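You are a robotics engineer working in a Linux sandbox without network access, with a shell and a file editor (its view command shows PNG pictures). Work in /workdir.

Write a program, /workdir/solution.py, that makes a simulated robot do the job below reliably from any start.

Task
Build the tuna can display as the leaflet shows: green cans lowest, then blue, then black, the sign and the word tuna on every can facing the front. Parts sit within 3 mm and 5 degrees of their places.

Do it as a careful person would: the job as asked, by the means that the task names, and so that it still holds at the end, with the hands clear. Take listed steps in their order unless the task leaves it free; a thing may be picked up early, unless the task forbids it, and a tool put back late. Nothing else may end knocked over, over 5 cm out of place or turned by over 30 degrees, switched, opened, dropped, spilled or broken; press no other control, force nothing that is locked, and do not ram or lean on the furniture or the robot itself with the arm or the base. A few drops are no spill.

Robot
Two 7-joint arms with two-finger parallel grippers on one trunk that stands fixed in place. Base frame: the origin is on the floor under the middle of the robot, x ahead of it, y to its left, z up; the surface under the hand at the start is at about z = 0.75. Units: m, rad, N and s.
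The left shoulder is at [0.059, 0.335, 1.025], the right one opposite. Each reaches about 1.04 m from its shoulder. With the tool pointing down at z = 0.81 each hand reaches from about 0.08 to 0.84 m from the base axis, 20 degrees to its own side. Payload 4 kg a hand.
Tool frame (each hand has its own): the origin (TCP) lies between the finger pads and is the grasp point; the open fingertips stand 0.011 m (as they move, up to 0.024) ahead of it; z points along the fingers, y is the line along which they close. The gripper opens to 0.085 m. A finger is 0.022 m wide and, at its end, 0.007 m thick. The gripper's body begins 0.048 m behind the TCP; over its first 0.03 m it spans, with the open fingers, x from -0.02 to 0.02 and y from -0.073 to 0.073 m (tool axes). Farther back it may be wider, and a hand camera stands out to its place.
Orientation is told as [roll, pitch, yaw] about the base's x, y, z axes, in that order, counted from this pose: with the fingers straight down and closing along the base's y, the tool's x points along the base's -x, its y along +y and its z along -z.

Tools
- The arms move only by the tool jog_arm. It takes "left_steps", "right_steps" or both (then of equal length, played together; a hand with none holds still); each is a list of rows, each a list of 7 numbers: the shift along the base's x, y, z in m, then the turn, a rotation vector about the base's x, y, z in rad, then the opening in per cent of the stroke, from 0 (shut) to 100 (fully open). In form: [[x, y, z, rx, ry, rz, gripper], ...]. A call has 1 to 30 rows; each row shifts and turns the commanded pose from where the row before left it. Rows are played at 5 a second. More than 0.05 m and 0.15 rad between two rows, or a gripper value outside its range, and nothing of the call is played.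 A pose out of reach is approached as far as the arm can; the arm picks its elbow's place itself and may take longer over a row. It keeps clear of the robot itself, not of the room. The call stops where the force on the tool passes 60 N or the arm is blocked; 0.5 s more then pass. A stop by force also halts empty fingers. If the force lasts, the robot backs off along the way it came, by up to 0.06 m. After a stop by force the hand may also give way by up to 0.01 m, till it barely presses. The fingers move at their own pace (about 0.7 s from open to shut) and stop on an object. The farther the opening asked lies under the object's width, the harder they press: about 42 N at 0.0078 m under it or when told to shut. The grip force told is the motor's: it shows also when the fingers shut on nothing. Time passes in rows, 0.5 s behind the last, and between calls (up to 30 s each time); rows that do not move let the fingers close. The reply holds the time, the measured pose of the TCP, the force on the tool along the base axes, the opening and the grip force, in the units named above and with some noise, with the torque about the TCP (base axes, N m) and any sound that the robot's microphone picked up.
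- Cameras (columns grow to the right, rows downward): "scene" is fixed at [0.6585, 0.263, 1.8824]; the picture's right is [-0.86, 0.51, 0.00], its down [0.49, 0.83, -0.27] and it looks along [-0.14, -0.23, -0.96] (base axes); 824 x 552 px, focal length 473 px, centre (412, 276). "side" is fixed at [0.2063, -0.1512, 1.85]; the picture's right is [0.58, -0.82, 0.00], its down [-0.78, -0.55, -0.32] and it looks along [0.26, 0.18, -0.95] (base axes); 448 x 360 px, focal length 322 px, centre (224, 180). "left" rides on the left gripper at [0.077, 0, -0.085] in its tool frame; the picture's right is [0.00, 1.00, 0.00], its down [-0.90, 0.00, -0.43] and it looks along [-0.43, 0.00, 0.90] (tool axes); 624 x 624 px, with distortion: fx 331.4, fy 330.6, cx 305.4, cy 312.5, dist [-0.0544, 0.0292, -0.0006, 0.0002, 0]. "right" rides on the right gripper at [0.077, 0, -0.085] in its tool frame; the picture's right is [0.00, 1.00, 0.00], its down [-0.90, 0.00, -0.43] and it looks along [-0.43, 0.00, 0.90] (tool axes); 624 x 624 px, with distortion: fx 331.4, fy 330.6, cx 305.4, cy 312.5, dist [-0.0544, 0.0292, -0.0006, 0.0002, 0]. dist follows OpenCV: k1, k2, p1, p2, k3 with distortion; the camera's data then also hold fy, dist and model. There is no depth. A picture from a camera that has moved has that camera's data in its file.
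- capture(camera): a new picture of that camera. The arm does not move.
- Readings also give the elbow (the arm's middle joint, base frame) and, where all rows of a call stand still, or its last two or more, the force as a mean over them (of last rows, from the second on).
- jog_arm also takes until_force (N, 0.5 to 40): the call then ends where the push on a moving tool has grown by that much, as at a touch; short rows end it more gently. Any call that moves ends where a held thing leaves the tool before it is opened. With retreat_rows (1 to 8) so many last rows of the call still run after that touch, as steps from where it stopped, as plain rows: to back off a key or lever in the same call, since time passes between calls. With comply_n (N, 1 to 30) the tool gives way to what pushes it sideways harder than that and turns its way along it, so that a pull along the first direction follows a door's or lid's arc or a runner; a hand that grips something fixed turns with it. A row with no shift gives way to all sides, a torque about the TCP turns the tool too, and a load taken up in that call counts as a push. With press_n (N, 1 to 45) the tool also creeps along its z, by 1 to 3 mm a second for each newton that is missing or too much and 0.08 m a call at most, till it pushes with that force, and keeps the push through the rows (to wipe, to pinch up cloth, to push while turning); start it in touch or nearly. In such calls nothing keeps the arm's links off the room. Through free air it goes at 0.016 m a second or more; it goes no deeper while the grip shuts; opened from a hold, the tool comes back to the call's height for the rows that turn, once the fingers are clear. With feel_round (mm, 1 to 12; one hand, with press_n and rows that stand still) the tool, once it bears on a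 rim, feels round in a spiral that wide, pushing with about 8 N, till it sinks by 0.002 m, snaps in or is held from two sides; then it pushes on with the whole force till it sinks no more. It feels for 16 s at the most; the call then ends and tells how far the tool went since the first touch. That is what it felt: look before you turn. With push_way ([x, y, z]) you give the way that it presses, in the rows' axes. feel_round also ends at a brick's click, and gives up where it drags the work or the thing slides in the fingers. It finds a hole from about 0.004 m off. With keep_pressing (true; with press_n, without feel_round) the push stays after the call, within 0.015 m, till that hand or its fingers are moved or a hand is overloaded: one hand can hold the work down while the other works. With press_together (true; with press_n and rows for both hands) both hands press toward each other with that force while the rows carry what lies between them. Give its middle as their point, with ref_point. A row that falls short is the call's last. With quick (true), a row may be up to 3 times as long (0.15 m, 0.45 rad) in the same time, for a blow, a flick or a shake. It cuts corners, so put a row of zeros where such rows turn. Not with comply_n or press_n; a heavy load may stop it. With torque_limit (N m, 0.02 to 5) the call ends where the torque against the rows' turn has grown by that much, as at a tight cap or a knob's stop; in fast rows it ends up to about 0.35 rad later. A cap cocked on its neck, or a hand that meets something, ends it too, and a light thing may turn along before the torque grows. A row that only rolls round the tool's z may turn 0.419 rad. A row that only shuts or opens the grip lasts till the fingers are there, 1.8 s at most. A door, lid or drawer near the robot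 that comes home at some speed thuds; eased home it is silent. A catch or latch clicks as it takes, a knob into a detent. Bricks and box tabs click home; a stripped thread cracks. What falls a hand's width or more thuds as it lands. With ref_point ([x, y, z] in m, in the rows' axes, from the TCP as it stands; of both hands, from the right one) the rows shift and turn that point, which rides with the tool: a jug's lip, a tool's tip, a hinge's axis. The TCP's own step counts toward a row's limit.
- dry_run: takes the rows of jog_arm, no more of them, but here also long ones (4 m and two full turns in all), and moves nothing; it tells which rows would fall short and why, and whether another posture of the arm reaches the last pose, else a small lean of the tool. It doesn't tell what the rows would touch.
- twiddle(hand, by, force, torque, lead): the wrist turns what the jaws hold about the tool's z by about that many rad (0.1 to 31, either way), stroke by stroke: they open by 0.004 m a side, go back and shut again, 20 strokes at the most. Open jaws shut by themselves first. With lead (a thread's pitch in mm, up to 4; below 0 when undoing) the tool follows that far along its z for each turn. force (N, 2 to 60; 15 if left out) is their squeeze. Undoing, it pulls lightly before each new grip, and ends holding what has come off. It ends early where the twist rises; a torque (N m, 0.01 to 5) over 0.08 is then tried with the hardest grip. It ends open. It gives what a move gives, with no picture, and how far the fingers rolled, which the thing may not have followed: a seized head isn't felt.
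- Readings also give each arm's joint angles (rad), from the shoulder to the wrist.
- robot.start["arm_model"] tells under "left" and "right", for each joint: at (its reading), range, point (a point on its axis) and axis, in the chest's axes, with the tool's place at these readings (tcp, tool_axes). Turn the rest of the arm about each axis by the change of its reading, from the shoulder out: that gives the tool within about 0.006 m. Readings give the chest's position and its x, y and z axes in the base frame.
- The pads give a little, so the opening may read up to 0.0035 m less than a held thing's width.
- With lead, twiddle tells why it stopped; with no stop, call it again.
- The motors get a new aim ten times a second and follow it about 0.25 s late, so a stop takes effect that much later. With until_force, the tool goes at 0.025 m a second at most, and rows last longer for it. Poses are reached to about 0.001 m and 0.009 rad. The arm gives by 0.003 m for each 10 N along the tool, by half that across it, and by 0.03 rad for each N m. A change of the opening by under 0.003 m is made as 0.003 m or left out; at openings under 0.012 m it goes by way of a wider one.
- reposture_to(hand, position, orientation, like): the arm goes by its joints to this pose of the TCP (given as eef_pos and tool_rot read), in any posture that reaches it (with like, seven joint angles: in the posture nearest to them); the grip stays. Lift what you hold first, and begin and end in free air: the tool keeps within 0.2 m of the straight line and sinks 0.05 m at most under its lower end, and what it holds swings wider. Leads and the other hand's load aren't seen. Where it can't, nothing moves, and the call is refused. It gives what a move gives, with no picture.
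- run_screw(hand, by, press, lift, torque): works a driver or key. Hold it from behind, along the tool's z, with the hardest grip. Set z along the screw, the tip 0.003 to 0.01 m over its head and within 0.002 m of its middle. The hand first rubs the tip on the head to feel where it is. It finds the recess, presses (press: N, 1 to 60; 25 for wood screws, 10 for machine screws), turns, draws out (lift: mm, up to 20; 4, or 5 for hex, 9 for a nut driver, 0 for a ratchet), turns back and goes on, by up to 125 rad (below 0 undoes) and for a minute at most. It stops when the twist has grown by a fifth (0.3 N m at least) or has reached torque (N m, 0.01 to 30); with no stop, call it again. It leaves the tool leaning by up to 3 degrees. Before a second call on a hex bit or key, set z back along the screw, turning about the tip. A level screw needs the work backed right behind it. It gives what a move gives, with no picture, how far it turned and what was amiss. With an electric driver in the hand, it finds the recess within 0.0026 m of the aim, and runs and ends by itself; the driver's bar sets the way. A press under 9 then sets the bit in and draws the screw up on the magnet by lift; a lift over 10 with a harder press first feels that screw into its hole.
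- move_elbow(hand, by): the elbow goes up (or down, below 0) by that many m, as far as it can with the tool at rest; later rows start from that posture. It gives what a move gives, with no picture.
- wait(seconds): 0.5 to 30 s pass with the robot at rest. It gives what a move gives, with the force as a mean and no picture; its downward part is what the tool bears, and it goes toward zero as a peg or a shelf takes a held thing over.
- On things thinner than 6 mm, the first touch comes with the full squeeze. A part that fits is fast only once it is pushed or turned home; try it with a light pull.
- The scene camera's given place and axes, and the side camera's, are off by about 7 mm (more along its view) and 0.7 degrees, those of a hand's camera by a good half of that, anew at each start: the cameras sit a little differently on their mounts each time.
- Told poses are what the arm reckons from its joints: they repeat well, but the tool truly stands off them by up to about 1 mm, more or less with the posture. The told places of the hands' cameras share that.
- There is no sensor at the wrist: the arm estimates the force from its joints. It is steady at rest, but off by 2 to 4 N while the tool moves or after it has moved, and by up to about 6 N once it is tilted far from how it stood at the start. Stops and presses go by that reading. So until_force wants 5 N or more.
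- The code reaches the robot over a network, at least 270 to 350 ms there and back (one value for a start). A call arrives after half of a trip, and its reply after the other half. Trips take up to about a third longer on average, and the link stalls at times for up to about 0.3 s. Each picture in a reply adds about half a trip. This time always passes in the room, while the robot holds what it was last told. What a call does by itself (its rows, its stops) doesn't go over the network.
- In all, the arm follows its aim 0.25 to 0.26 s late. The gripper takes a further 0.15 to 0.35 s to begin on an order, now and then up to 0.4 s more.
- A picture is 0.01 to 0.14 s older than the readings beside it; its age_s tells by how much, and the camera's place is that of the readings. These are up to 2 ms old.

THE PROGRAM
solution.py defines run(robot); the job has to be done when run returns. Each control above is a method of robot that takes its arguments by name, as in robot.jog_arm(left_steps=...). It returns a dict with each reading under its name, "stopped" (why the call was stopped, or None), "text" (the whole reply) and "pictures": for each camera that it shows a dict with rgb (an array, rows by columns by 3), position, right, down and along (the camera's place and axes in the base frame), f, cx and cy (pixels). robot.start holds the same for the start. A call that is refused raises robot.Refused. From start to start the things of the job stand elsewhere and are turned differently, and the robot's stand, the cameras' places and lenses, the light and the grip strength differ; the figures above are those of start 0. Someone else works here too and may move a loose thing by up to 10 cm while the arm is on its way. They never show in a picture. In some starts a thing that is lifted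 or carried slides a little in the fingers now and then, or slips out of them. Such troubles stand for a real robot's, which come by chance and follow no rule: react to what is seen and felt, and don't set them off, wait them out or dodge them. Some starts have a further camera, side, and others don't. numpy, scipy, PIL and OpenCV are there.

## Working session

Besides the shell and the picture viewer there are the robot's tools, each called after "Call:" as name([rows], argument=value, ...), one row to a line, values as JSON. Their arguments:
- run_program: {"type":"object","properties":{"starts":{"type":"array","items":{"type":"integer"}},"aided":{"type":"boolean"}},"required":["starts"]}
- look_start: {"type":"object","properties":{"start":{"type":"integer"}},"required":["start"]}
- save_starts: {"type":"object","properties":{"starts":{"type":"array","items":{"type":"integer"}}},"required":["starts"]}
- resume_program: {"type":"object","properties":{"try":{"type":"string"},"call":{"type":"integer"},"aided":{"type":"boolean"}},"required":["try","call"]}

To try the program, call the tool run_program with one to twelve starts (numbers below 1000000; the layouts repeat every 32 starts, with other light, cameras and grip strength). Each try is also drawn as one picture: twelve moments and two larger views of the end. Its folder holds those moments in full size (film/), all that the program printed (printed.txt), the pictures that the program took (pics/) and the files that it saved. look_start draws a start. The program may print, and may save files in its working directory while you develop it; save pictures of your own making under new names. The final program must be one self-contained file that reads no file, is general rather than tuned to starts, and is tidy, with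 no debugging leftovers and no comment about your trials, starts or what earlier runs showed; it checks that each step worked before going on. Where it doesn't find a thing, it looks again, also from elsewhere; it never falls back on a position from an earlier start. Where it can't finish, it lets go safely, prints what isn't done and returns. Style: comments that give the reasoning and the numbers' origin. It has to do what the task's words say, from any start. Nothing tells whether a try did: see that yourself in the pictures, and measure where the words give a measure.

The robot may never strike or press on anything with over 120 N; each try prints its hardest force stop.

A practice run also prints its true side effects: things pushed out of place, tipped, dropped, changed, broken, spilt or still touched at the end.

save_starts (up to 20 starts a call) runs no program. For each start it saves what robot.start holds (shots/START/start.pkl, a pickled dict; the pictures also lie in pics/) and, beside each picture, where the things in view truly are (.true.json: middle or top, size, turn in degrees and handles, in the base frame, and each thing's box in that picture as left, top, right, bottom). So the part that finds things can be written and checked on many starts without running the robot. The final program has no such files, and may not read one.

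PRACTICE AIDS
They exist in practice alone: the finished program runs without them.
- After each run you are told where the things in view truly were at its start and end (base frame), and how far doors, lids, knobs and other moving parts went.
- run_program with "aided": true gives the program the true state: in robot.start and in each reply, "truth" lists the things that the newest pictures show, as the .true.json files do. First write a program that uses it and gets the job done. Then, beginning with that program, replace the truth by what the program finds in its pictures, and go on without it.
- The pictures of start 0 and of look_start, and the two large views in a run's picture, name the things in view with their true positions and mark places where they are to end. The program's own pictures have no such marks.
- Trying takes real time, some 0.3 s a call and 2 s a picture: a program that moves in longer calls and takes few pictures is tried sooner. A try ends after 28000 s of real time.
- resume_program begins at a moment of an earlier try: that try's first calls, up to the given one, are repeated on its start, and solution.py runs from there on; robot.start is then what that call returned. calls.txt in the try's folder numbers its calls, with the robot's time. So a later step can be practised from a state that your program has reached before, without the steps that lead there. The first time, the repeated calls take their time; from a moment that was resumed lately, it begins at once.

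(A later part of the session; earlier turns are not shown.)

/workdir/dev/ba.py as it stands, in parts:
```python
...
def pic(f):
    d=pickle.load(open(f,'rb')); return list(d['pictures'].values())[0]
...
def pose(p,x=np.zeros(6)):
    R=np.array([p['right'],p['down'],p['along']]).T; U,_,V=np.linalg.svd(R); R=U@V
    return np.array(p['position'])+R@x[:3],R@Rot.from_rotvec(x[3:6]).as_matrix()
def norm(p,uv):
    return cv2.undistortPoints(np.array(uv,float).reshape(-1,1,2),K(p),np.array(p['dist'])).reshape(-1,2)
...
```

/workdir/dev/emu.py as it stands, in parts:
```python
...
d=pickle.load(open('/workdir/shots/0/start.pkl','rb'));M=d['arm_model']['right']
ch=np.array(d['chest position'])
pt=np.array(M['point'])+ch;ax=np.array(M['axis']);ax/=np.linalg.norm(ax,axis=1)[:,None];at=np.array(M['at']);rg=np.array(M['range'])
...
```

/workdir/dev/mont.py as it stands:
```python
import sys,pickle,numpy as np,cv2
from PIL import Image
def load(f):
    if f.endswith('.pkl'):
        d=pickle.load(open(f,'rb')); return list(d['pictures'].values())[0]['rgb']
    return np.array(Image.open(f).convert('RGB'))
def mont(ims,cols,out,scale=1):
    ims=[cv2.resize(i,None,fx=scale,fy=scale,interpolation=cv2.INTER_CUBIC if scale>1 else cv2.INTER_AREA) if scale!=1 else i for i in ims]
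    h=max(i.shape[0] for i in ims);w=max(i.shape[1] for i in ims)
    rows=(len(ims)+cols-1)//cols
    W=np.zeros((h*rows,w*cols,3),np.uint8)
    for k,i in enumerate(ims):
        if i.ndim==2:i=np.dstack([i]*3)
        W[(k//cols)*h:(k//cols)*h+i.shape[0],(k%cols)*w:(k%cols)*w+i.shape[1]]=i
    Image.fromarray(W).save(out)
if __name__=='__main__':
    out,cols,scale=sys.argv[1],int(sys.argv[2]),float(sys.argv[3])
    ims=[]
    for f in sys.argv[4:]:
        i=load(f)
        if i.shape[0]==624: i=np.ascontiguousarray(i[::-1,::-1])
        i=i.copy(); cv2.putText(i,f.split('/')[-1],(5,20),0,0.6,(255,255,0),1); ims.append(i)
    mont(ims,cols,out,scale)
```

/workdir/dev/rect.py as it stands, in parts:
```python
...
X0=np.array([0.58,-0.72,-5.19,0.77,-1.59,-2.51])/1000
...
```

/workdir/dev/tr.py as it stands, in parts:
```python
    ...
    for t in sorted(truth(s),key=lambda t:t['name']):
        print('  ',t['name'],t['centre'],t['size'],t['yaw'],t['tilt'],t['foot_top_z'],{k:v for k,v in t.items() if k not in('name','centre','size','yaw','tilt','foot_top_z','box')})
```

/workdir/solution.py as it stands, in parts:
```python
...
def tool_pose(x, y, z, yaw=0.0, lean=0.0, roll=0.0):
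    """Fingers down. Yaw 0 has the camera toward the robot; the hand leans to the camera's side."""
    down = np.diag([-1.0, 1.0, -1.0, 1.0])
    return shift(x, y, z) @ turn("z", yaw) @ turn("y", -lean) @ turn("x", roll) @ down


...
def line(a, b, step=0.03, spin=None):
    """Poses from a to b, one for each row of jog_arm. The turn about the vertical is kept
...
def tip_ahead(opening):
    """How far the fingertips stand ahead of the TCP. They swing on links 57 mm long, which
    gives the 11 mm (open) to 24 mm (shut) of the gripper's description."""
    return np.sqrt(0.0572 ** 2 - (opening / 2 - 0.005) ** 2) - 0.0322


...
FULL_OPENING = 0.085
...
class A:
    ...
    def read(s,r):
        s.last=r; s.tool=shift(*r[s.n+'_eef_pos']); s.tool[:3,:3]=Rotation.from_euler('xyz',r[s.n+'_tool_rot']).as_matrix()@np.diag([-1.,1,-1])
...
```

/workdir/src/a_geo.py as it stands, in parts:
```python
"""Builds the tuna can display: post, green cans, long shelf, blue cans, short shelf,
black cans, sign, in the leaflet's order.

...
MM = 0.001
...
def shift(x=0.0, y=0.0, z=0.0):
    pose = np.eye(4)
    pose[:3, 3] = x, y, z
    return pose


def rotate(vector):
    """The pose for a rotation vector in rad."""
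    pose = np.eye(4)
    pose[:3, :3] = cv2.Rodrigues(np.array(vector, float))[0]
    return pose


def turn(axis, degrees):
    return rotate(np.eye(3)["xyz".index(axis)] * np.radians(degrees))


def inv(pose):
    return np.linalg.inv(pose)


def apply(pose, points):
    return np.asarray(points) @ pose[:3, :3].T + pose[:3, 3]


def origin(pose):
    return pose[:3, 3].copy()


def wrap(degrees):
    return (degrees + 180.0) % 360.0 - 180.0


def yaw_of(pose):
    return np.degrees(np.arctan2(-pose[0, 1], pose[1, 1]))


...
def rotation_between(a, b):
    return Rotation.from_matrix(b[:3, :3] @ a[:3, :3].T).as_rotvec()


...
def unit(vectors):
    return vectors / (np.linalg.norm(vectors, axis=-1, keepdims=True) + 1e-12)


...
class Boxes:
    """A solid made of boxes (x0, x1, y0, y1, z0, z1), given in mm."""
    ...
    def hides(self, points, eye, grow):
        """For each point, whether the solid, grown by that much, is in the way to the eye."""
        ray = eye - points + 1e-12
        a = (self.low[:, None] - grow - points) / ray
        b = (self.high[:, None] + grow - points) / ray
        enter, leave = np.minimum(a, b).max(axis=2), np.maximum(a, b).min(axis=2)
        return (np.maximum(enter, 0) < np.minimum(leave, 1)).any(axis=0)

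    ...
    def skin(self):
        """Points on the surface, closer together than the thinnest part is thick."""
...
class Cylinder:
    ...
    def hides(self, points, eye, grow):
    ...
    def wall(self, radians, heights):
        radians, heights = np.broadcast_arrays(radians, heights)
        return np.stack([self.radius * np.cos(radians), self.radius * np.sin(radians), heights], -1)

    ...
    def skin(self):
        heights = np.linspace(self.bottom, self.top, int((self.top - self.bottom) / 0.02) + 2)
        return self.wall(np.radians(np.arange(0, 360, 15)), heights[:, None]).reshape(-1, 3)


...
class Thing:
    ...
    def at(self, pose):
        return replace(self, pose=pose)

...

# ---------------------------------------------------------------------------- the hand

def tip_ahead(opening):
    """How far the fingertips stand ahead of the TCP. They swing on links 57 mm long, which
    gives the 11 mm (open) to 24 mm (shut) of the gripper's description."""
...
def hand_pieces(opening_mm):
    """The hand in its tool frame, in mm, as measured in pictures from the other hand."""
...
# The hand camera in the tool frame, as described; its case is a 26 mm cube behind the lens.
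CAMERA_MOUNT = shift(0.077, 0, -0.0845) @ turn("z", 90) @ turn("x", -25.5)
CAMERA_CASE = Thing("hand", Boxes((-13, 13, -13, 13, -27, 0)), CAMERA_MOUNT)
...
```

View /workdir/dev/m1.png

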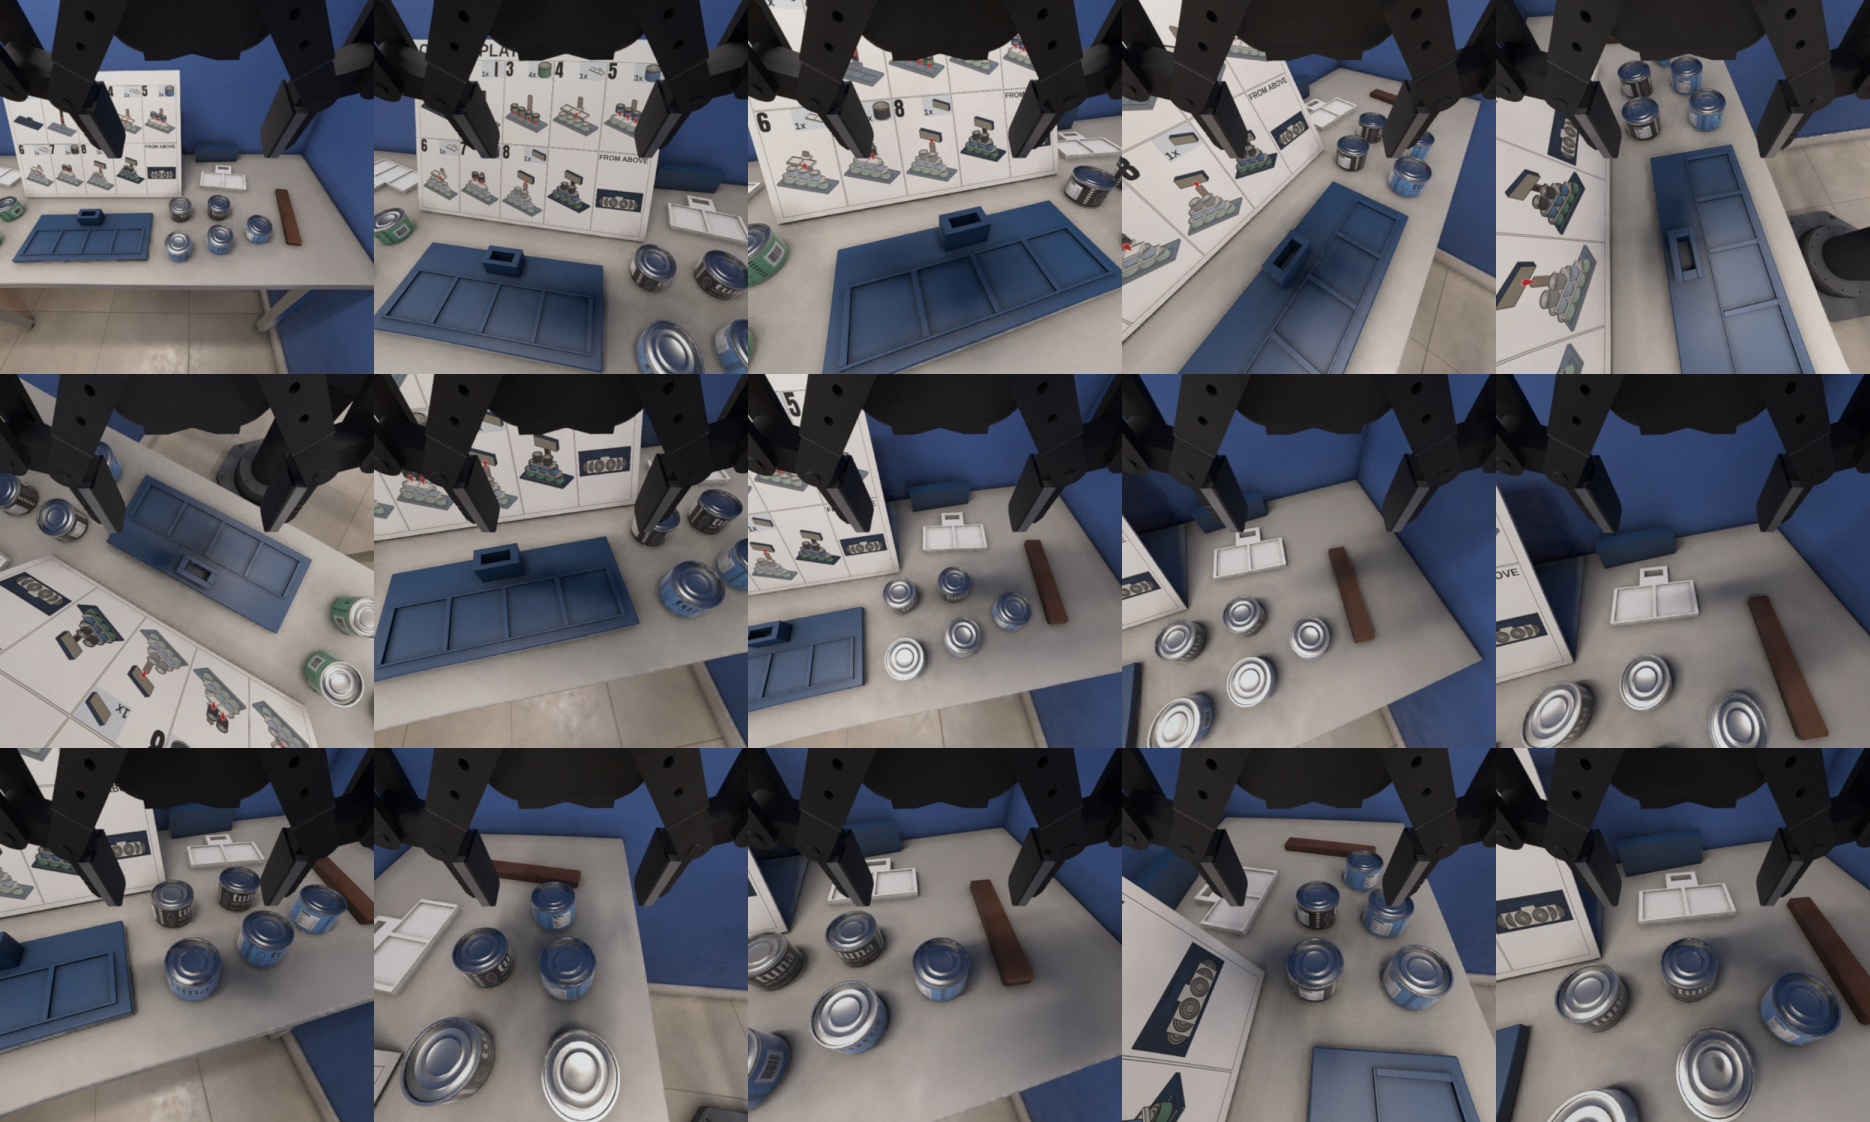

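```bash
cd /workdir/src; python3 - <<'E'
s=open('a_geo.py').read()
s=s.replace("shift(0.077, 0, -0.0845)","shift(0.0767, 0, -0.0843)")
s=s.replace('''

# ---------------------------------------------------------------------------- the hand
''','''

# ---------------------------------------------------------------------------- the kit
# Sizes in mm, measured in calibrated close-up pictures.

PITCH = 60           # from pocket to pocket
POCKET = 54.4        # inner width, for cans of 53
RIM = 3              # height and width of the pockets' rims
ROW_X = -52          # the pockets' middle, from the post
PLATE, SOCKET_TOP, SHELF_FLOOR, CAN_HEIGHT, POST_LENGTH = 12, 44, 8, 38, 164
SIGN_SOCKET = 30     # how far the sign goes down over the post


class Can(Cylinder):
    def edges(self, eye):
        """The outline: the lid's rim, both flanks, and the near half of the foot."""
        facing = np.arctan2(eye[1], eye[0])
        half = np.arccos(min(self.radius / np.hypot(eye[0], eye[1]), 1))
        ring = np.radians(np.arange(-177, 180, 6))
        rims = [(ring[abs(ring) > half], self.top - 0.3 * MM),
                (ring[abs(ring) < half], self.top - 1.8 * MM),
                (ring[abs(ring) < half], 0.3 * MM)]
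        points = [self.wall(facing + arc, height) for arc, height in rims]
        ways = [np.cross([0, 0, 1], p) / self.radius for p in points]
        if half > 0.5:
            heights = np.linspace(0.004, self.top - 0.004, 11)
            points += [self.wall(facing + side, heights) for side in (-half, half)]
            ways += [np.tile([0.0, 0.0, 1.0], (22, 1))]
        return np.concatenate(points), np.concatenate(ways)


def pocket_rims(count, floor):
    front, back, top = ROW_X - POCKET / 2, ROW_X + POCKET / 2, floor + RIM
    middles = (np.arange(count) - (count - 1) / 2) * PITCH
    end = middles[-1] + POCKET / 2 + PITCH - POCKET
    boxes = [(front - RIM, front, -end, end, floor, top), (back, back + RIM, -end, end, floor, top)]
    return boxes + [(front, back, a, b, floor, top)
                    for a, b in zip([-end, *(middles + POCKET / 2)], [*(middles - POCKET / 2), end])]


def collar(front, bottom, top):
    """The four walls round a hole for the post, which is 12 by 30."""
    return [(front, -6.5, -23.5, 23.5, bottom, top), (6.5, 12.5, -23.5, 23.5, bottom, top),
            (-6.5, 6.5, -23.5, -15.5, bottom, top), (-6.5, 6.5, 15.5, 23.5, bottom, top)]


def shelf(count):
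    rims = pocket_rims(count, SHELF_FLOOR)
    front, back, end = rims[0][0], rims[1][1], rims[0][3]
    return Boxes((front, back, -end, end, 0, SHELF_FLOOR), *rims, *collar(back, 0, SHELF_FLOOR))


# The base, the shelves and the sign have their origin on the post's axis, at their foot.
CAN = Can(26.5, 0, CAN_HEIGHT)
CANS = ("green can", "blue can", "black can")
SHAPES = {
    "base": Boxes((-92, 24, -135, 135, 0, PLATE), *pocket_rims(4, PLATE),
                  *collar(-12.5, PLATE, SOCKET_TOP)),
    "post": Boxes((-6, 6, -15, 15, -POST_LENGTH / 2, POST_LENGTH / 2)),
    "long shelf": shelf(3),
    "short shelf": shelf(2),
    "sign": Boxes((-12, 12, -65, 65, 0, 50)),
    **dict.fromkeys(CANS, CAN),
}


def part(kind, pose):
    return Thing(kind, SHAPES[kind], pose)


# ---------------------------------------------------------------------------- the hand
''')
open('a_geo.py','w').write(s)
E
cat > b_vision.py <<'E'
from a_geo import *  # DEV
# ---------------------------------------------------------------------------- pictures

class View:
    """A picture from a hand camera, with the camera's pose set right by its mount error."""

    def __init__(self, picture, opening, mount_error):
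        self.rgb = np.asarray(picture["rgb"], np.float32)
        self.focal = np.array([picture["f"], picture.get("fy", picture["f"])])
        self.centre = np.array([picture["cx"], picture["cy"]])
        self.distortion = picture.get("dist", np.zeros(5))
        axes = np.array([picture["right"], picture["down"], picture["along"]]).T
        self.told = shift(*picture["position"])
        self.told[:3, :3] = Rotation.from_matrix(axes).as_matrix()
        self.pose = self.told @ mount_error
        self.tool = self.told @ inv(CAMERA_MOUNT)
        self.hand = [p.at(self.tool @ p.pose) for p in hand_pieces(round(opening / MM))]

    @property
    def eye(self):
        return origin(self.pose)

    def project(self, points):
        local = apply(inv(self.pose), points)
        depth = np.maximum(local[..., 2], 1e-3)
        x, y = np.clip(local[..., 0] / depth, -9, 9), np.clip(local[..., 1] / depth, -9, 9)
        k1, k2, p1, p2, k3 = self.distortion
        r2 = x * x + y * y
        radial = 1 + r2 * (k1 + r2 * (k2 + r2 * k3))
        bent = np.stack([x * radial + 2 * p1 * x * y + p2 * (r2 + 2 * x * x),
                         y * radial + 2 * p2 * x * y + p1 * (r2 + 2 * y * y)], axis=-1)
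        return bent * self.focal + self.centre

    def sees(self, points, others=(), grow=1.5 * MM):
        """Which points are in the picture and hidden neither by the hand nor by the others."""
        flat = np.reshape(points, (-1, 3))
        pixels = self.project(flat)
        seen = ((pixels > 5) & (pixels < np.array(self.rgb.shape[1::-1]) - 6)).all(axis=1)
        for thing in (*self.hand, *others):
            seen[seen] = ~thing.hides(flat[seen], self.eye, grow)
        return seen.reshape(np.shape(points)[:-1])

    def sample(self, pixels):
        grid = np.asarray(pixels, np.float32).reshape(len(pixels), -1, 2)
        colours = cv2.remap(self.rgb, grid, None, cv2.INTER_LINEAR, borderMode=cv2.BORDER_REPLICATE)
        return colours.reshape(*np.shape(pixels)[:-1], 3)

    def colours(self, points):
        return self.sample(self.project(points))

    def flatten(self, grid, others=(), grow=3 * MM):
        """The picture laid onto a grid of points, and where that is valid."""
        seen = self.sees(grid[::4, ::4], others, grow).repeat(4, axis=0).repeat(4, axis=1)
        seen = ndimage.minimum_filter(seen[:grid.shape[0], :grid.shape[1]], 7)
        return self.colours(grid), seen


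def plane_grid(pose, x_range, y_range, step):
    x, y = np.meshgrid(np.arange(*x_range, step), np.arange(*y_range, step), indexing="ij")
    return apply(pose, np.stack([x, y, 0 * x], axis=-1))


def small_move(values):
    return shift(*values[:3]) @ rotate(values[3:6])


def calibrate(views, sheet):
    """The camera's mount error, from several views of the leaflet, whose face is the xy plane
    of sheet. With the right error, all views put a printed corner at one spot of one plane.
    Also gives what scatter is left, in m."""
    step = 0.6 * MM
    grid = plane_grid(sheet, (0, SHEET_HEIGHT), (-SHEET_WIDTH / 2, SHEET_WIDTH / 2), step)
    flats = []
    for view in views:
        rgb, seen = view.flatten(grid, grow=8 * MM)
        grey = cv2.GaussianBlur(rgb.mean(axis=2), None, 1.0)
        grey = 128 * grey / (cv2.GaussianBlur(grey, None, 12) + 1)
        flats.append((np.clip(grey, 0, 255).astype(np.uint8), ndimage.minimum_filter(seen, 25)))

    def rays(view, spots):
        points = apply(sheet, np.c_[spots[:, ::-1] * step - [0, SHEET_WIDTH / 2], 0 * spots[:, 0]])
        return apply(inv(view.pose), points)

    pairs = []
    for (a, (flat_a, seen_a)), (b, (flat_b, seen_b)) in itertools.combinations(zip(views, flats), 2):
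        both = (seen_a & seen_b).astype(np.uint8)
        spots = cv2.goodFeaturesToTrack(flat_a, 60, 0.05, 16, mask=both, blockSize=7)
        if spots is None:
            continue
        flat_a, flat_b = (np.where(ndimage.maximum_filter(both, 25), f, 128).astype(np.uint8)
                          for f in (flat_a, flat_b))
        flow = dict(winSize=(25, 25), maxLevel=3)
        there = cv2.calcOpticalFlowPyrLK(flat_a, flat_b, spots, None, **flow)[0]
        back = cv2.calcOpticalFlowPyrLK(flat_b, flat_a, there, None, **flow)[0]
        good = np.linalg.norm(back - spots, axis=2)[:, 0] < 0.3
        if good.sum() >= 5:
            pairs.append(((a, rays(a, spots[good, 0])), (b, rays(b, there[good, 0]))))
    if len(pairs) < len(views):
        return np.eye(4), 1.0

    def misses(values):
        to_plane = inv(sheet @ small_move([0, 0, *values[6:], 0]))

        def hits(view, ways):
            camera = to_plane @ view.told @ small_move(values)
            ways = ways @ camera[:3, :3].T
            return camera[:2, 3] - ways[:, :2] * camera[2, 3] / ways[:, 2:]

        return np.concatenate([hits(*a) - hits(*b) for a, b in pairs]).ravel() / MM

    values = optimize.least_squares(misses, np.zeros(9), loss="soft_l1", x_scale=0.005).x
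    result = optimize.least_squares(misses, values, loss="cauchy", f_scale=0.4, x_scale=0.005)
    return small_move(result.x), np.median(abs(result.fun)) * MM


# ---------------------------------------------------------------------------- fitting edges

FAINT_EDGE = 0.03    # change of brightness per pixel that counts half; grain gives about 0.01


def edge_profiles(thing, view, others, frame, reach):
    """For each edge point in view: how much of an edge the picture has across it, in steps of
    half a pixel up to reach, and by how many pixels each small move of frame shifts it."""
    points, ways = thing.shape.edges(apply(inv(thing.pose), view.eye))
    points, ways = apply(thing.pose, points), ways @ thing.pose[:3, :3].T
    seen = view.sees(points, others)
    points, ways = points[seen], ways[seen]
    if not seen.any():
        return np.zeros((0, 4 * reach + 1)), np.zeros((0, 6))
    pixels = view.project(points)
    along = unit(view.project(points + 1e-4 * ways) - pixels)
    across = along[:, ::-1] * [1, -1]
    offsets = np.arange(-2 * reach - 6, 2 * reach + 7) / 2
    lines = pixels[:, None] + offsets[:, None] * across[:, None]
    profile = np.mean([view.sample(lines + s * along[:, None]) for s in range(-2, 3)], axis=0)
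    slope = 2 * ndimage.gaussian_filter1d(profile, 1.6, axis=1, order=1)
    level = ndimage.uniform_filter1d(profile.mean(axis=2), 25, axis=1) + 20
    if reach <= 6:  # one level for the whole profile leaves its peaks exactly where they are
        level = level.mean(axis=1, keepdims=True)
    strength = (np.sqrt((slope ** 2).mean(axis=2)) / level)[:, 6:-6]
    axes = frame[:3, :3].T
    moves = [*axes, *(np.cross(axis, points - origin(frame)) for axis in axes)]
    shifts = [((view.project(points + 1e-5 * m) - pixels) * across).sum(axis=1) / 1e-5 for m in moves]
    return strength, np.stack(shifts, axis=1)


def saturate(strength):
    return strength ** 2 / (strength ** 2 + FAINT_EDGE ** 2)


def fit(thing, views, others=(), axes=np.eye(4), slide=8 * MM, twist=5.0, firm=(0.3 * MM, 0.1)):
    """Moves a thing till its edges lie on those in the pictures. It is searched for in the xy
    plane of axes (the table, or the finger pads) as far as slide and twist; it leaves that plane
    by about firm (m, degrees). Gives the thing and the share of its edges that were found."""
    middle = thing.shape.skin.mean(axis=0)

    def profiles(reach):
        frame = axes.copy()
        frame[:3, 3] = apply(thing.pose, middle)
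        found = [edge_profiles(thing, view, others, frame, reach) for view in views]
        return frame, np.concatenate([f[0] for f in found]), np.concatenate([f[1] for f in found])

    def moved(frame, values):
        return thing.at(frame @ small_move(values) @ inv(frame) @ thing.pose)

    # Parallel edges lie only 3 mm apart, so all poses are tried on ever finer grids first.
    span = np.array([slide, slide, np.radians(twist)])
    while True:
        _, _, shifts = profiles(1)
        if len(shifts) < 20:
            return thing, 0.0
        sweep = abs(shifts[:, [0, 1, 5]]) * span
        reach = int(min(sweep.sum(axis=1).max(), 150)) + 2
        frame, strength, shifts = profiles(reach)
        some = np.arange(0, len(shifts), 1 + len(shifts) // 700)
        counts = np.clip(np.ceil(np.percentile(sweep, 90, axis=0) / 1.5), 0, 9).astype(int)
        coarseness = max((np.percentile(sweep, 90, axis=0) / np.maximum(counts, 1)).max(), 1)
        table = ndimage.maximum_filter1d(saturate(strength[some]), int(coarseness) | 1, axis=1)
        table = ndimage.gaussian_filter1d(table, 0.6 * coarseness, axis=1)
        tries = np.array(list(itertools.product(
            *(np.arange(-n, n + 1) * s / max(n, 1) for n, s in zip(counts, span)))))
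        places = np.rint(2 * (tries @ shifts[some][:, [0, 1, 5]].T + reach)).astype(int)
        scores = table[np.arange(len(some)), np.clip(places, 0, 4 * reach)].mean(axis=1)
        x, y, spin = tries[np.argmax(scores - 0.01 * ((tries / (span + 1e-9)) ** 2).sum(axis=1))]
        thing = moved(frame, [x, y, 0, 0, 0, spin])
        if coarseness <= 2:
            break
        span = span / 3

    # Then robust least squares on the nearest peak of each profile.
    prior = 1 / np.array([0.02, 0.02, firm[0], *np.radians([firm[1], firm[1], max(twist, 0.01)])])
    total = np.zeros(6)
    for tolerance in (1.5, 1.0, 0.7, 0.7):
        frame, strength, shifts = profiles(4)
        if len(shifts) < 20:
            return thing, 0.0
        offsets = np.arange(-7, 8) / 2
        left, here, right = strength[:, :-2], strength[:, 1:-1], strength[:, 2:]
        peaks = (here >= left) & (here > right)
        best = np.argmax(peaks * here * np.exp(-0.5 * (offsets / (1.5 * tolerance)) ** 2), axis=1)
        left, here, right, peak = (a[np.arange(len(best)), best] for a in (left, here, right, peaks))
        miss = offsets[best] + 0.25 * peak * (right - left) / (2 * here - left - right + 1e-9)
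        found = peak * saturate(here)
        # Neighbouring points share their errors, so that ten count as about one.
        weight = found / (1 + (miss / tolerance) ** 2) ** 2 / (10 * 0.5 ** 2)
        values = np.linalg.solve(shifts.T * weight @ shifts + np.diag(prior ** 2),
                                 shifts.T @ (weight * miss) - prior ** 2 * total)
        total += values
        thing = moved(frame, values)
    return thing, np.mean(found * (abs(miss) < 1.5))


SHEET_WIDTH, SHEET_HEIGHT = 0.42, 0.30
E
cd ../dev; cat > dv.py <<'E'
import sys; sys.path.insert(0,'/workdir/src')
import pickle,time
from b_vision import *
from mont import mont
np.set_printoptions(precision=2,suppress=True,linewidth=200)
NAMES={'display base':'base','display post':'post','small sweet corn can':'green can','small spring water can':'blue can','small hot pepper can':'black can','long shelf':'long shelf','short shelf':'short shelf','display sign':'sign'}
def true_thing(t):
    k=NAMES[t['name']];P=shift(*t['centre'][:2],t['foot_top_z'][0])@turn('z',t['yaw']+90)
    if k=='base':P=P@shift(0.034)
    if 'shelf' in k:P=P@shift(0.035)
    if k=='post':P=shift(*t['centre'])@turn('z',t['yaw']+90)@turn('y',t['tilt'])
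    return part(k,P)
def truths(E):
    o={}
    for e in E:
        for t in e['truth']: o[t['name'],tuple(t['centre'])]=t
    lf=[t for t in o.values() if t['name']=='leaflet']
    return [true_thing(t) for t in o.values() if t['name'] in NAMES],lf[0]['centre'] if lf else None
def overlay(view,things,others=(),scale=4,pad=12,gamma=0.7,size=None,draw=True):
    U=[]
    for t in things:
        p,_=t.shape.edges(apply(inv(t.pose),view.eye));p=apply(t.pose,p);p=p[view.sees(p,[o for o in others if o is not t])];U.append(view.project(p))
    U=np.concatenate(U)
    if not len(U): return np.zeros((10,10,3),np.uint8)
    lo=np.maximum(U.min(0)-pad,0).astype(int);hi=np.minimum(U.max(0)+pad,624).astype(int)
    if size: scale=size/max(hi-lo)
    im=(255*(view.rgb[lo[1]:hi[1],lo[0]:hi[0]]/255)**gamma).astype(np.uint8)
    im=cv2.resize(im,None,fx=scale,fy=scale,interpolation=cv2.INTER_CUBIC)
    if draw:
        for u in U: cv2.circle(im,tuple(np.rint(((u-lo+0.5)*scale-0.5)*16).astype(int)),16,(255,0,0),-1,cv2.LINE_AA,4)
    return np.ascontiguousarray(im[::-1,::-1])
def load(s,h,run='004'):
    L=pickle.load(open(f'/workdir/runs/{run}_start{s}/log.pkl','rb'));T,lf=truths(L)
    E=[e for e in L if e['hand']==h]
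    sheet=shift(lf[0]-0.0967,lf[1],0.755)@turn('y',-60)
    err,sc=calibrate([View(e['pic'],e['opening'],np.eye(4)) for e in E if e['tag']=='cal'],sheet)
    V=[View(e['pic'],e['opening'],err) for e in E]
    for v,e in zip(V,E): v.tag=e['tag']
    return V,T,err,sc,sheet
SETS=[(s,h) for s in(1,4,10,13) for h in('left','right') if (s,h)!=(10,'right')]
E
python3 - <<'E'
from dv import *
for s,h in SETS:
    t0=time.time();V,T,err,sc,_=load(s,h);print(s,h,origin(err)*1000,rotation_between(np.eye(4),err)*1000,'scatter %.3f'%(sc*1000),'%.1fs'%(time.time()-t0))
    for t in T:
        vs=[v for v in V if v.tag==('cal' if t.kind=='base' else 'survey')]
        if t.kind!='base' and (h=='left')!=(t.kind in('green can','long shelf')):continue
        t0=time.time();f,q=fit(t,vs,[o for o in T if o is not t],twist=0 if t.kind in CANS else 5,firm=(2*MM,0.1))
        if s in(4,13) or t.kind=='base':print('   ',t.kind,(origin(f.pose)-origin(t.pose))*1000,'%.1f'%wrap(yaw_of(f.pose)-yaw_of(t.pose)),'q %.2f'%q,'%.2fs'%(time.time()-t0))
E
```

```text
1 left [-0.39 -0.8  -5.89] [ 1.87  0.33 10.83] scatter 0.095 0.7s
    base [-0.41 -1.47  0.5 ] -0.6 q 0.81 0.66s
1 right [ 4.82 -1.84  1.86] [ 1.66 -0.65  5.35] scatter 0.069 0.5s
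    base [ 0.68 -0.2   0.06] -0.6 q 0.80 0.57s
4 left [ 5.64 -1.78  2.48] [ 1.45  4.62 -1.25] scatter 0.070 0.5s
    base [ 0.8   0.03 -0.09] -0.2 q 0.72 0.54s
    green can [-0.32 -0.01  0.48] 0.0 q 0.71 0.04s
    green can [ 0.57 -0.    0.71] 0.0 q 0.57 0.04s
    green can [ 0.67 -0.31 -1.23] -0.0 q 0.57 0.05s
    green can [ 1.45 -0.1  -2.08] -0.0 q 0.67 0.06s
    long shelf [ 1.69 -0.07 -0.35] -0.6 q 0.60 0.15s
4 right [-0.32  3.19 -2.5 ] [-2.17 11.57  2.75] scatter 0.074 0.5s
    base [ 0.66 -0.93 -0.19] -0.2 q 0.76 0.56s
    post [-0.35 -1.18 -0.78] 0.3 q 0.77 0.08s
    blue can [ 0.07 -0.68 -0.96] -0.0 q 0.76 0.04s
    blue can [ 0.38 -0.31 -1.64] 0.0 q 0.70 0.04s
    blue can [-0.9  -1.54 -2.36] -0.0 q 0.74 0.05s
    short shelf [-4.   -0.48 -0.77] -0.3 q 0.68 0.11s
    black can [ 0.5  -0.1   0.03] 0.0 q 0.59 0.06s
    black can [ 0.84 -0.43 -1.3 ] 0.0 q 0.72 0.05s
    sign [-0.05 -1.31 -0.32] -0.2 q 0.74 0.06s
10 left [  1.59  -2.18 -10.27] [-2.7   1.91  4.68] scatter 0.149 0.5s
    base [-0.04 -0.5   0.98] -0.2 q 0.81 0.55s
13 left [ 4.23 -6.05 -0.41] [ 1.88  4.65 -2.14] scatter 0.085 0.5s
    base [-0.8  -0.94 -0.11] -0.4 q 0.75 0.57s
    green can [ 0.08 -1.6   0.95] -0.0 q 0.72 0.05s
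    green can [-0.76 -0.67 -0.96] 0.0 q 0.70 0.04s
    green can [ 0.18 -1.32 -0.33] 0.0 q 0.70 0.05s
    green can [-0.07 -1.01 -1.08] 0.0 q 0.75 0.05s
    long shelf [-5.47 -0.97  0.63] 0.8 q 0.74 0.14s
13 right [-5.    4.26 -0.16] [-2.03  0.2   0.9 ] scatter 0.083 0.5s
    base [-0.1  -0.45 -0.4 ] -0.5 q 0.80 0.54s
    post [-1.36  0.56 -0.68] -0.1 q 0.71 0.08s
    blue can [-0.31  0.76  0.49] 0.0 q 0.77 0.04s
    blue can [-0.12  0.2  -1.88] 0.0 q 0.75 0.05s
    blue can [-0.18 -0.34 -2.43] 0.0 q 0.83 0.04s
    short shelf [-3.43 -0.2  -1.13] -0.1 q 0.75 0.11s
    black can [-0.49 -4.02  1.19] -0.0 q 0.67 0.05s
    black can [ 0.37 -0.2  -2.07] -0.0 q 0.80 0.05s
    sign [-0.59  0.07  0.01] 0.1 q 0.82 0.06s
```

```bash
cd /workdir/dev; python3 - <<'E'
from dv import *
from ba import pic
from rect import X0
err=small_move(X0);R='../runs/002_start0/';Q='../runs/003_start0/'
V=lambda n,R=R:View(pic(R+n+'.pkl'),0.085,err)
T,_=truths([pickle.load(open(R+n+'.pkl','rb')) for n in('cans1','a0')])
g=lambda k:[t for t in T if t.kind==k]
ims=[]
vs=[V(n) for n in('shelf1','sign1','post1','cans3')]+[V('leafside',Q)]
f,q=fit(g('short shelf')[0],vs,firm=(2*MM,.1));print((origin(f.pose)-origin(g('short shelf')[0].pose))*1000,q)
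ims+=[overlay(vs[1],[f],size=930,gamma=.8),overlay(vs[4],[f],size=600,gamma=.8)]
mont(ims,2,'m1.png')
vs=[V(n) for n in('cans1','cans2','cans3')];ims=[]
for c in g('blue can'):
    f,q=fit(c,vs,[o for o in T if o is not c],twist=0,firm=(2*MM,.1));print((origin(f.pose)-origin(c.pose))*1000,q)
    ims+=[overlay(v,[c],size=450) for v in vs[:2]]
mont(ims[:4],4,'m2.png')
E
```

```text
[-0.84  0.21 -0.35] 0.6604437
[ 0.24  0.51 -0.22] 0.6171342
[-0.01  0.48 -0.35] 0.69913054
[-0.41 -0.52 -0.36] 0.65868276
```

View /workdir/dev/m1.png

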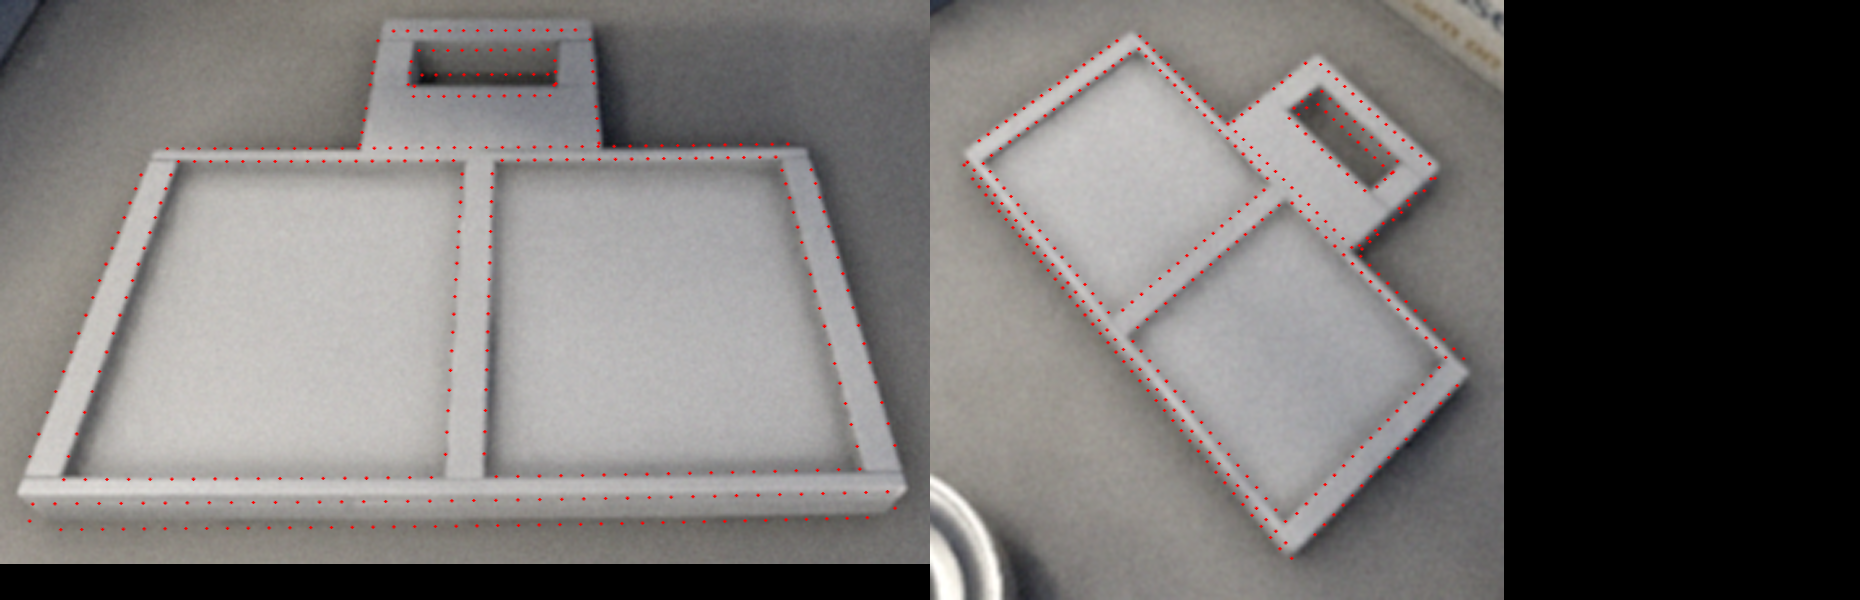

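View /workdir/dev/m2.png

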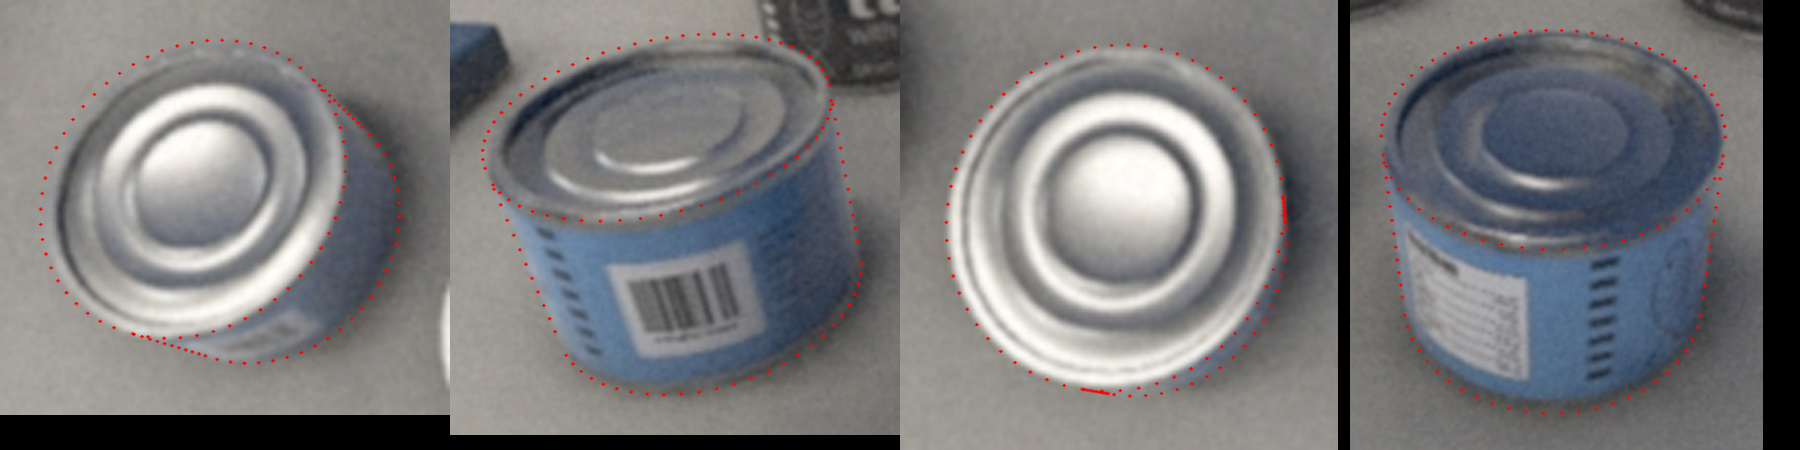

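```bash
cd /workdir/src; cat > d_arm.py <<'E'
from b_vision import *  # DEV
# ---------------------------------------------------------------------------- an arm

class Arm:
    """One arm: its readings, a model of how it will move, and the calls that move it."""

    REACH = 0.722        # shoulder to wrist; stretched it is 0.735, where the arm can't steer
    WRIST = 0.31         # from the TCP back to the wrist joint

    def __init__(self, robot, name):
        self.robot, self.name, self.side = robot, name, 1 if name == "left" else -1
        model = robot.start["arm_model"][name]
        chest = shift(*robot.start["chest position"])
        self.points = apply(chest, model["point"])
        self.axes = unit(np.array(model["axis"]))
        self.modelled_at = np.array(model["at"])
        self.low, self.high = np.array(model["range"]).T
        self.modelled_tool = chest @ shift(*model["tcp"])
        self.modelled_tool[:3, :3] = Rotation.from_matrix(np.array(model["tool_axes"]).T).as_matrix()
        self.mount_error = np.eye(4)
        self.asked_opening = FULL_OPENING
        self.read(robot.start)

    def read(self, reply):
        self.joints = np.array(reply[self.name + "_joint angles"])
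        roll, pitch, yaw = np.degrees(reply[self.name + "_tool_rot"])
        self.tool = tool_pose(*reply[self.name + "_eef_pos"], yaw, -pitch, roll)
        self.opening = reply[self.name + "_opening"]
        self.force = np.array(reply[self.name + "_contact_force"])
        self.stopped = reply["stopped"]

    def chain(self, joints):
        """The tool's pose, and a point on each joint's axis and that axis, at these angles."""
        turns = Rotation.from_rotvec(self.axes * (joints - self.modelled_at)[:, None]).as_matrix()
        pose, points, axes = np.eye(4), np.zeros((7, 3)), np.zeros((7, 3))
        for i, (point, axis, matrix) in enumerate(zip(self.points, self.axes, turns)):
            points[i], axes[i] = pose[:3, :3] @ point + pose[:3, 3], pose[:3, :3] @ axis
            pose[:3, :3] = pose[:3, :3] @ matrix
            pose[:3, 3] = points[i] - pose[:3, :3] @ point
        return pose @ self.modelled_tool, points, axes

    def follow(self, joints, poses):
        """The joint angles at each pose of a path, or None if the arm can't keep to it. Like the
        robot, this takes the smallest joint steps and works round a joint that is at its end."""
        result = []
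        for pose in poses:
            before = joints
            for _ in range(6):
                tool, points, axes = self.chain(joints)
                miss = np.r_[origin(pose) - origin(tool), rotation_between(tool, pose)]
                if np.linalg.norm(miss) < 0.002:
                    break
                jacobian = np.r_[np.cross(axes, origin(tool) - points).T, axes.T]
                for _ in range(2):
                    step = jacobian.T @ np.linalg.solve(jacobian @ jacobian.T + 1e-5 * np.eye(6), miss)
                    at_end = ((joints <= self.low) & (step < 0)) | ((joints >= self.high) & (step > 0))
                    jacobian[:, at_end] = 0
                joints = np.clip(joints + step, self.low, self.high)
            else:
                return None
            if abs(joints - before).max() > 0.7:  # so fast only close to a singular posture
                return None
            result.append(joints)
        return np.array(result)

    def stretch(self, pose):
        """From the shoulder to the wrist, with the tool at this pose."""
        return apply(pose, [0, 0, -self.WRIST]) - self.points[1]

    def reaches(self, pose):
        return 0.33 < np.linalg.norm(self.stretch(pose)) < self.REACH

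    def play(self, poses, rest=0, **options):
        """Goes through the poses and stands for rest rows. False if the robot stopped it."""
        percent = float(np.clip(100 * self.asked_opening / FULL_OPENING, 0, 100))
        rows = [[*(origin(b) - origin(a)).tolist(), *rotation_between(a, b).tolist(), percent]
                for a, b in zip([self.tool, *poses], poses)] + [[0.0] * 6 + [percent]] * rest
        for first in range(0, len(rows), 30):
            steps = {self.name + "_steps": rows[first:first + 30]}
            self.read(self.robot.jog_arm(**steps, **options))
            if self.stopped:
                return False
        return True

    def move(self, pose, step=0.03, **options):
        return self.play(line(self.tool, pose, step), **options)

    def grip(self, opening):
        self.asked_opening = opening
        self.play([], rest=2)

    def rest(self, seconds=0.5):
        self.read(self.robot.wait(seconds=seconds))

    def look(self):
        """The arm is still creeping when a move returns, and a picture is older than its pose."""
        self.rest()
        picture = self.robot.capture(camera=self.name)["pictures"][self.name]
        return View(picture, self.opening, self.mount_error)


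E
cd ../dev; cat > build.py <<'E'
import sys,re
def cat(files):
    return ''.join(''.join(l for l in open(f) if '# DEV' not in l) for f in files)
if __name__=='__main__':
    open('/workdir/solution.py','w').write(cat(sys.argv[1:]))
E
cat > exp3.py <<'E'
import pickle
LOG=[]
class Rec:
    def __init__(s,r): s._r=r; s.start=r.start; s.Refused=r.Refused; s.tag=''
    def __getattr__(s,n):
        def f(**k):
            r=getattr(s._r,n)(**k)
            if n=='capture': LOG.append(dict(tag=s.tag,hand=k['camera'],pic=r['pictures'][k['camera']],truth=r['truth'],opening=s.last[k['camera']+'_opening'],read={a:b for a,b in s.last.items() if a!='truth'}))
            else: s.last=r
            return r
        return f
def run(robot):
    robot=Rec(robot)
    try: main(robot)
    finally: pickle.dump(LOG,open('log.pkl','wb'))
def main(robot):
    np.set_printoptions(precision=2,suppress=True)
    L=Arm(robot,'left');R=Arm(robot,'right')
    def look(a,t): robot.tag=t; return a.look()
    def say(a,t): print(t,origin(a.tool)*1000,a.force,a.opening,a.stopped,a.joints,{k:v for k,v in robot.last.items() if not k.startswith(('left_','right_','chest')) and k not in('text','truth','pictures','stopped')})
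    wx,wy=0.8625,0.01
    R.read(robot.move_elbow(hand='right',by=0.1))
    for x,y,z,yaw,lean in ((-.30,.10,.98,-10,25),(-.30,-.02,.90,15,25),(-.29,.04,.92,55,15),(-.29,.06,.90,100,0),(-.30,.03,.93,150,-20),(-.32,.08,.89,10,5)):
        L.move(tool_pose(wx+x,wy+y,z,yaw,lean)); look(L,'cal')
    # small steps
    L.move(tool_pose(.54,.05,.85,30,15)); v0=look(L,'step');t0=L.tool
    for d in ([.5,0,0],[.5,0,0],[-.5,0,0],[-.5,0,0],[0,.3,0],[0,.3,0],[0,-.3,0],[0,-.3,0],[0,0,-10],[0,0,-10],[0,0,10],[0,0,10]):
        L.move(shift(*np.array(d)*MM)@L.tool,step=0.003); v=look(L,'step'); print(d,(origin(v.tool)-origin(v0.tool))*1000,(origin(L.tool)-origin(t0))*1000,np.degrees(rotation_between(v0.tool,v.tool)),L.force)
    L.move(tool_pose(.45,.3,1.0,30,15))
    # short shelf by the tab
    g=tool_pose(0.760,-0.310,0.7545,0,0)@shift(0,0,-tip_ahead(0.047))
    g=tool_pose(0.760,-0.310,0.7535,0,12)@shift(0,0,-tip_ahead(0.047))
    R.asked_opening=0.06
    R.move(shift(0,0,0.08)@g);look(R,'hover');R.move(g,until_force=8);say(R,'down');R.grip(0);say(R,'grip');look(R,'held')
    R.move(shift(-.02,0,0.1)@g);look(R,'held')
    R.move(tool_pose(.5,-.1,1.05,-60,0))
    R.move(tool_pose(.5,-.06,1.0,-90,-50));say(R,'show')
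    L.move(tool_pose(.5,.16,1.0,90,-40));L.move(tool_pose(.5,.06,.98,90,-90));say(L,'see');look(L,'under')
    L.move(tool_pose(.47,.05,.95,105,-95));look(L,'under')
    L.move(tool_pose(.53,.05,.95,75,-95));look(L,'under')
    R.move(tool_pose(.5,-.06,1.0,-90,0));look(L,'under')
    R.move(tool_pose(.5,-.07,1.0,-10,12));look(L,'under')
    R.move(tool_pose(.5,-.07,1.0,-10,12,50));look(L,'under')
    L.move(tool_pose(.47,.03,.93,95,-100));look(L,'under')
    R.move(tool_pose(.5,-.1,1.0,-10,12))
    R.move(shift(-.02,0,0.1)@g);R.move(g,until_force=8);say(R,'put');R.grip(0.06);R.move(shift(-.03,0,0.1)@g)
    # sign
    S=shift(.82,-.295,.75)@turn('z',5)
    g=S@shift(-.012)@turn('y',-30)@shift(.012,0,0.02)@tool_pose(0,0,0,90)@shift(0,0,-tip_ahead(0.024))
    R.asked_opening=0.078
    R.move(tool_pose(.6,-.28,.98,-100,0));R.move(tool_pose(.6,-.28,.98,-200,0));R.move(g@shift(0,0,-.07));look(R,'signhover')
    R.move(g,until_force=8);say(R,'sign down');look(R,'signhover');R.grip(0);say(R,'sign grip');look(R,'signheld')
    R.move(g@shift(0,0,-.1));look(R,'signheld')
    R.move(tool_pose(.55,-.15,1.05,-200,0));R.move(tool_pose(.5,-.07,1.03,-180,0,-50));look(L,'signunder')
    L.move(tool_pose(.53,.04,.93,80,-105));look(L,'signunder')
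    R.move(tool_pose(.5,-.07,1.0,-180,0,-85));look(L,'signunder')
    L.move(tool_pose(.5,.03,.95,90,-100));look(L,'signunder')
E
python3 build.py ../src/{a_geo,b_vision,d_arm}.py exp3.py
```

```text
(no output)
```

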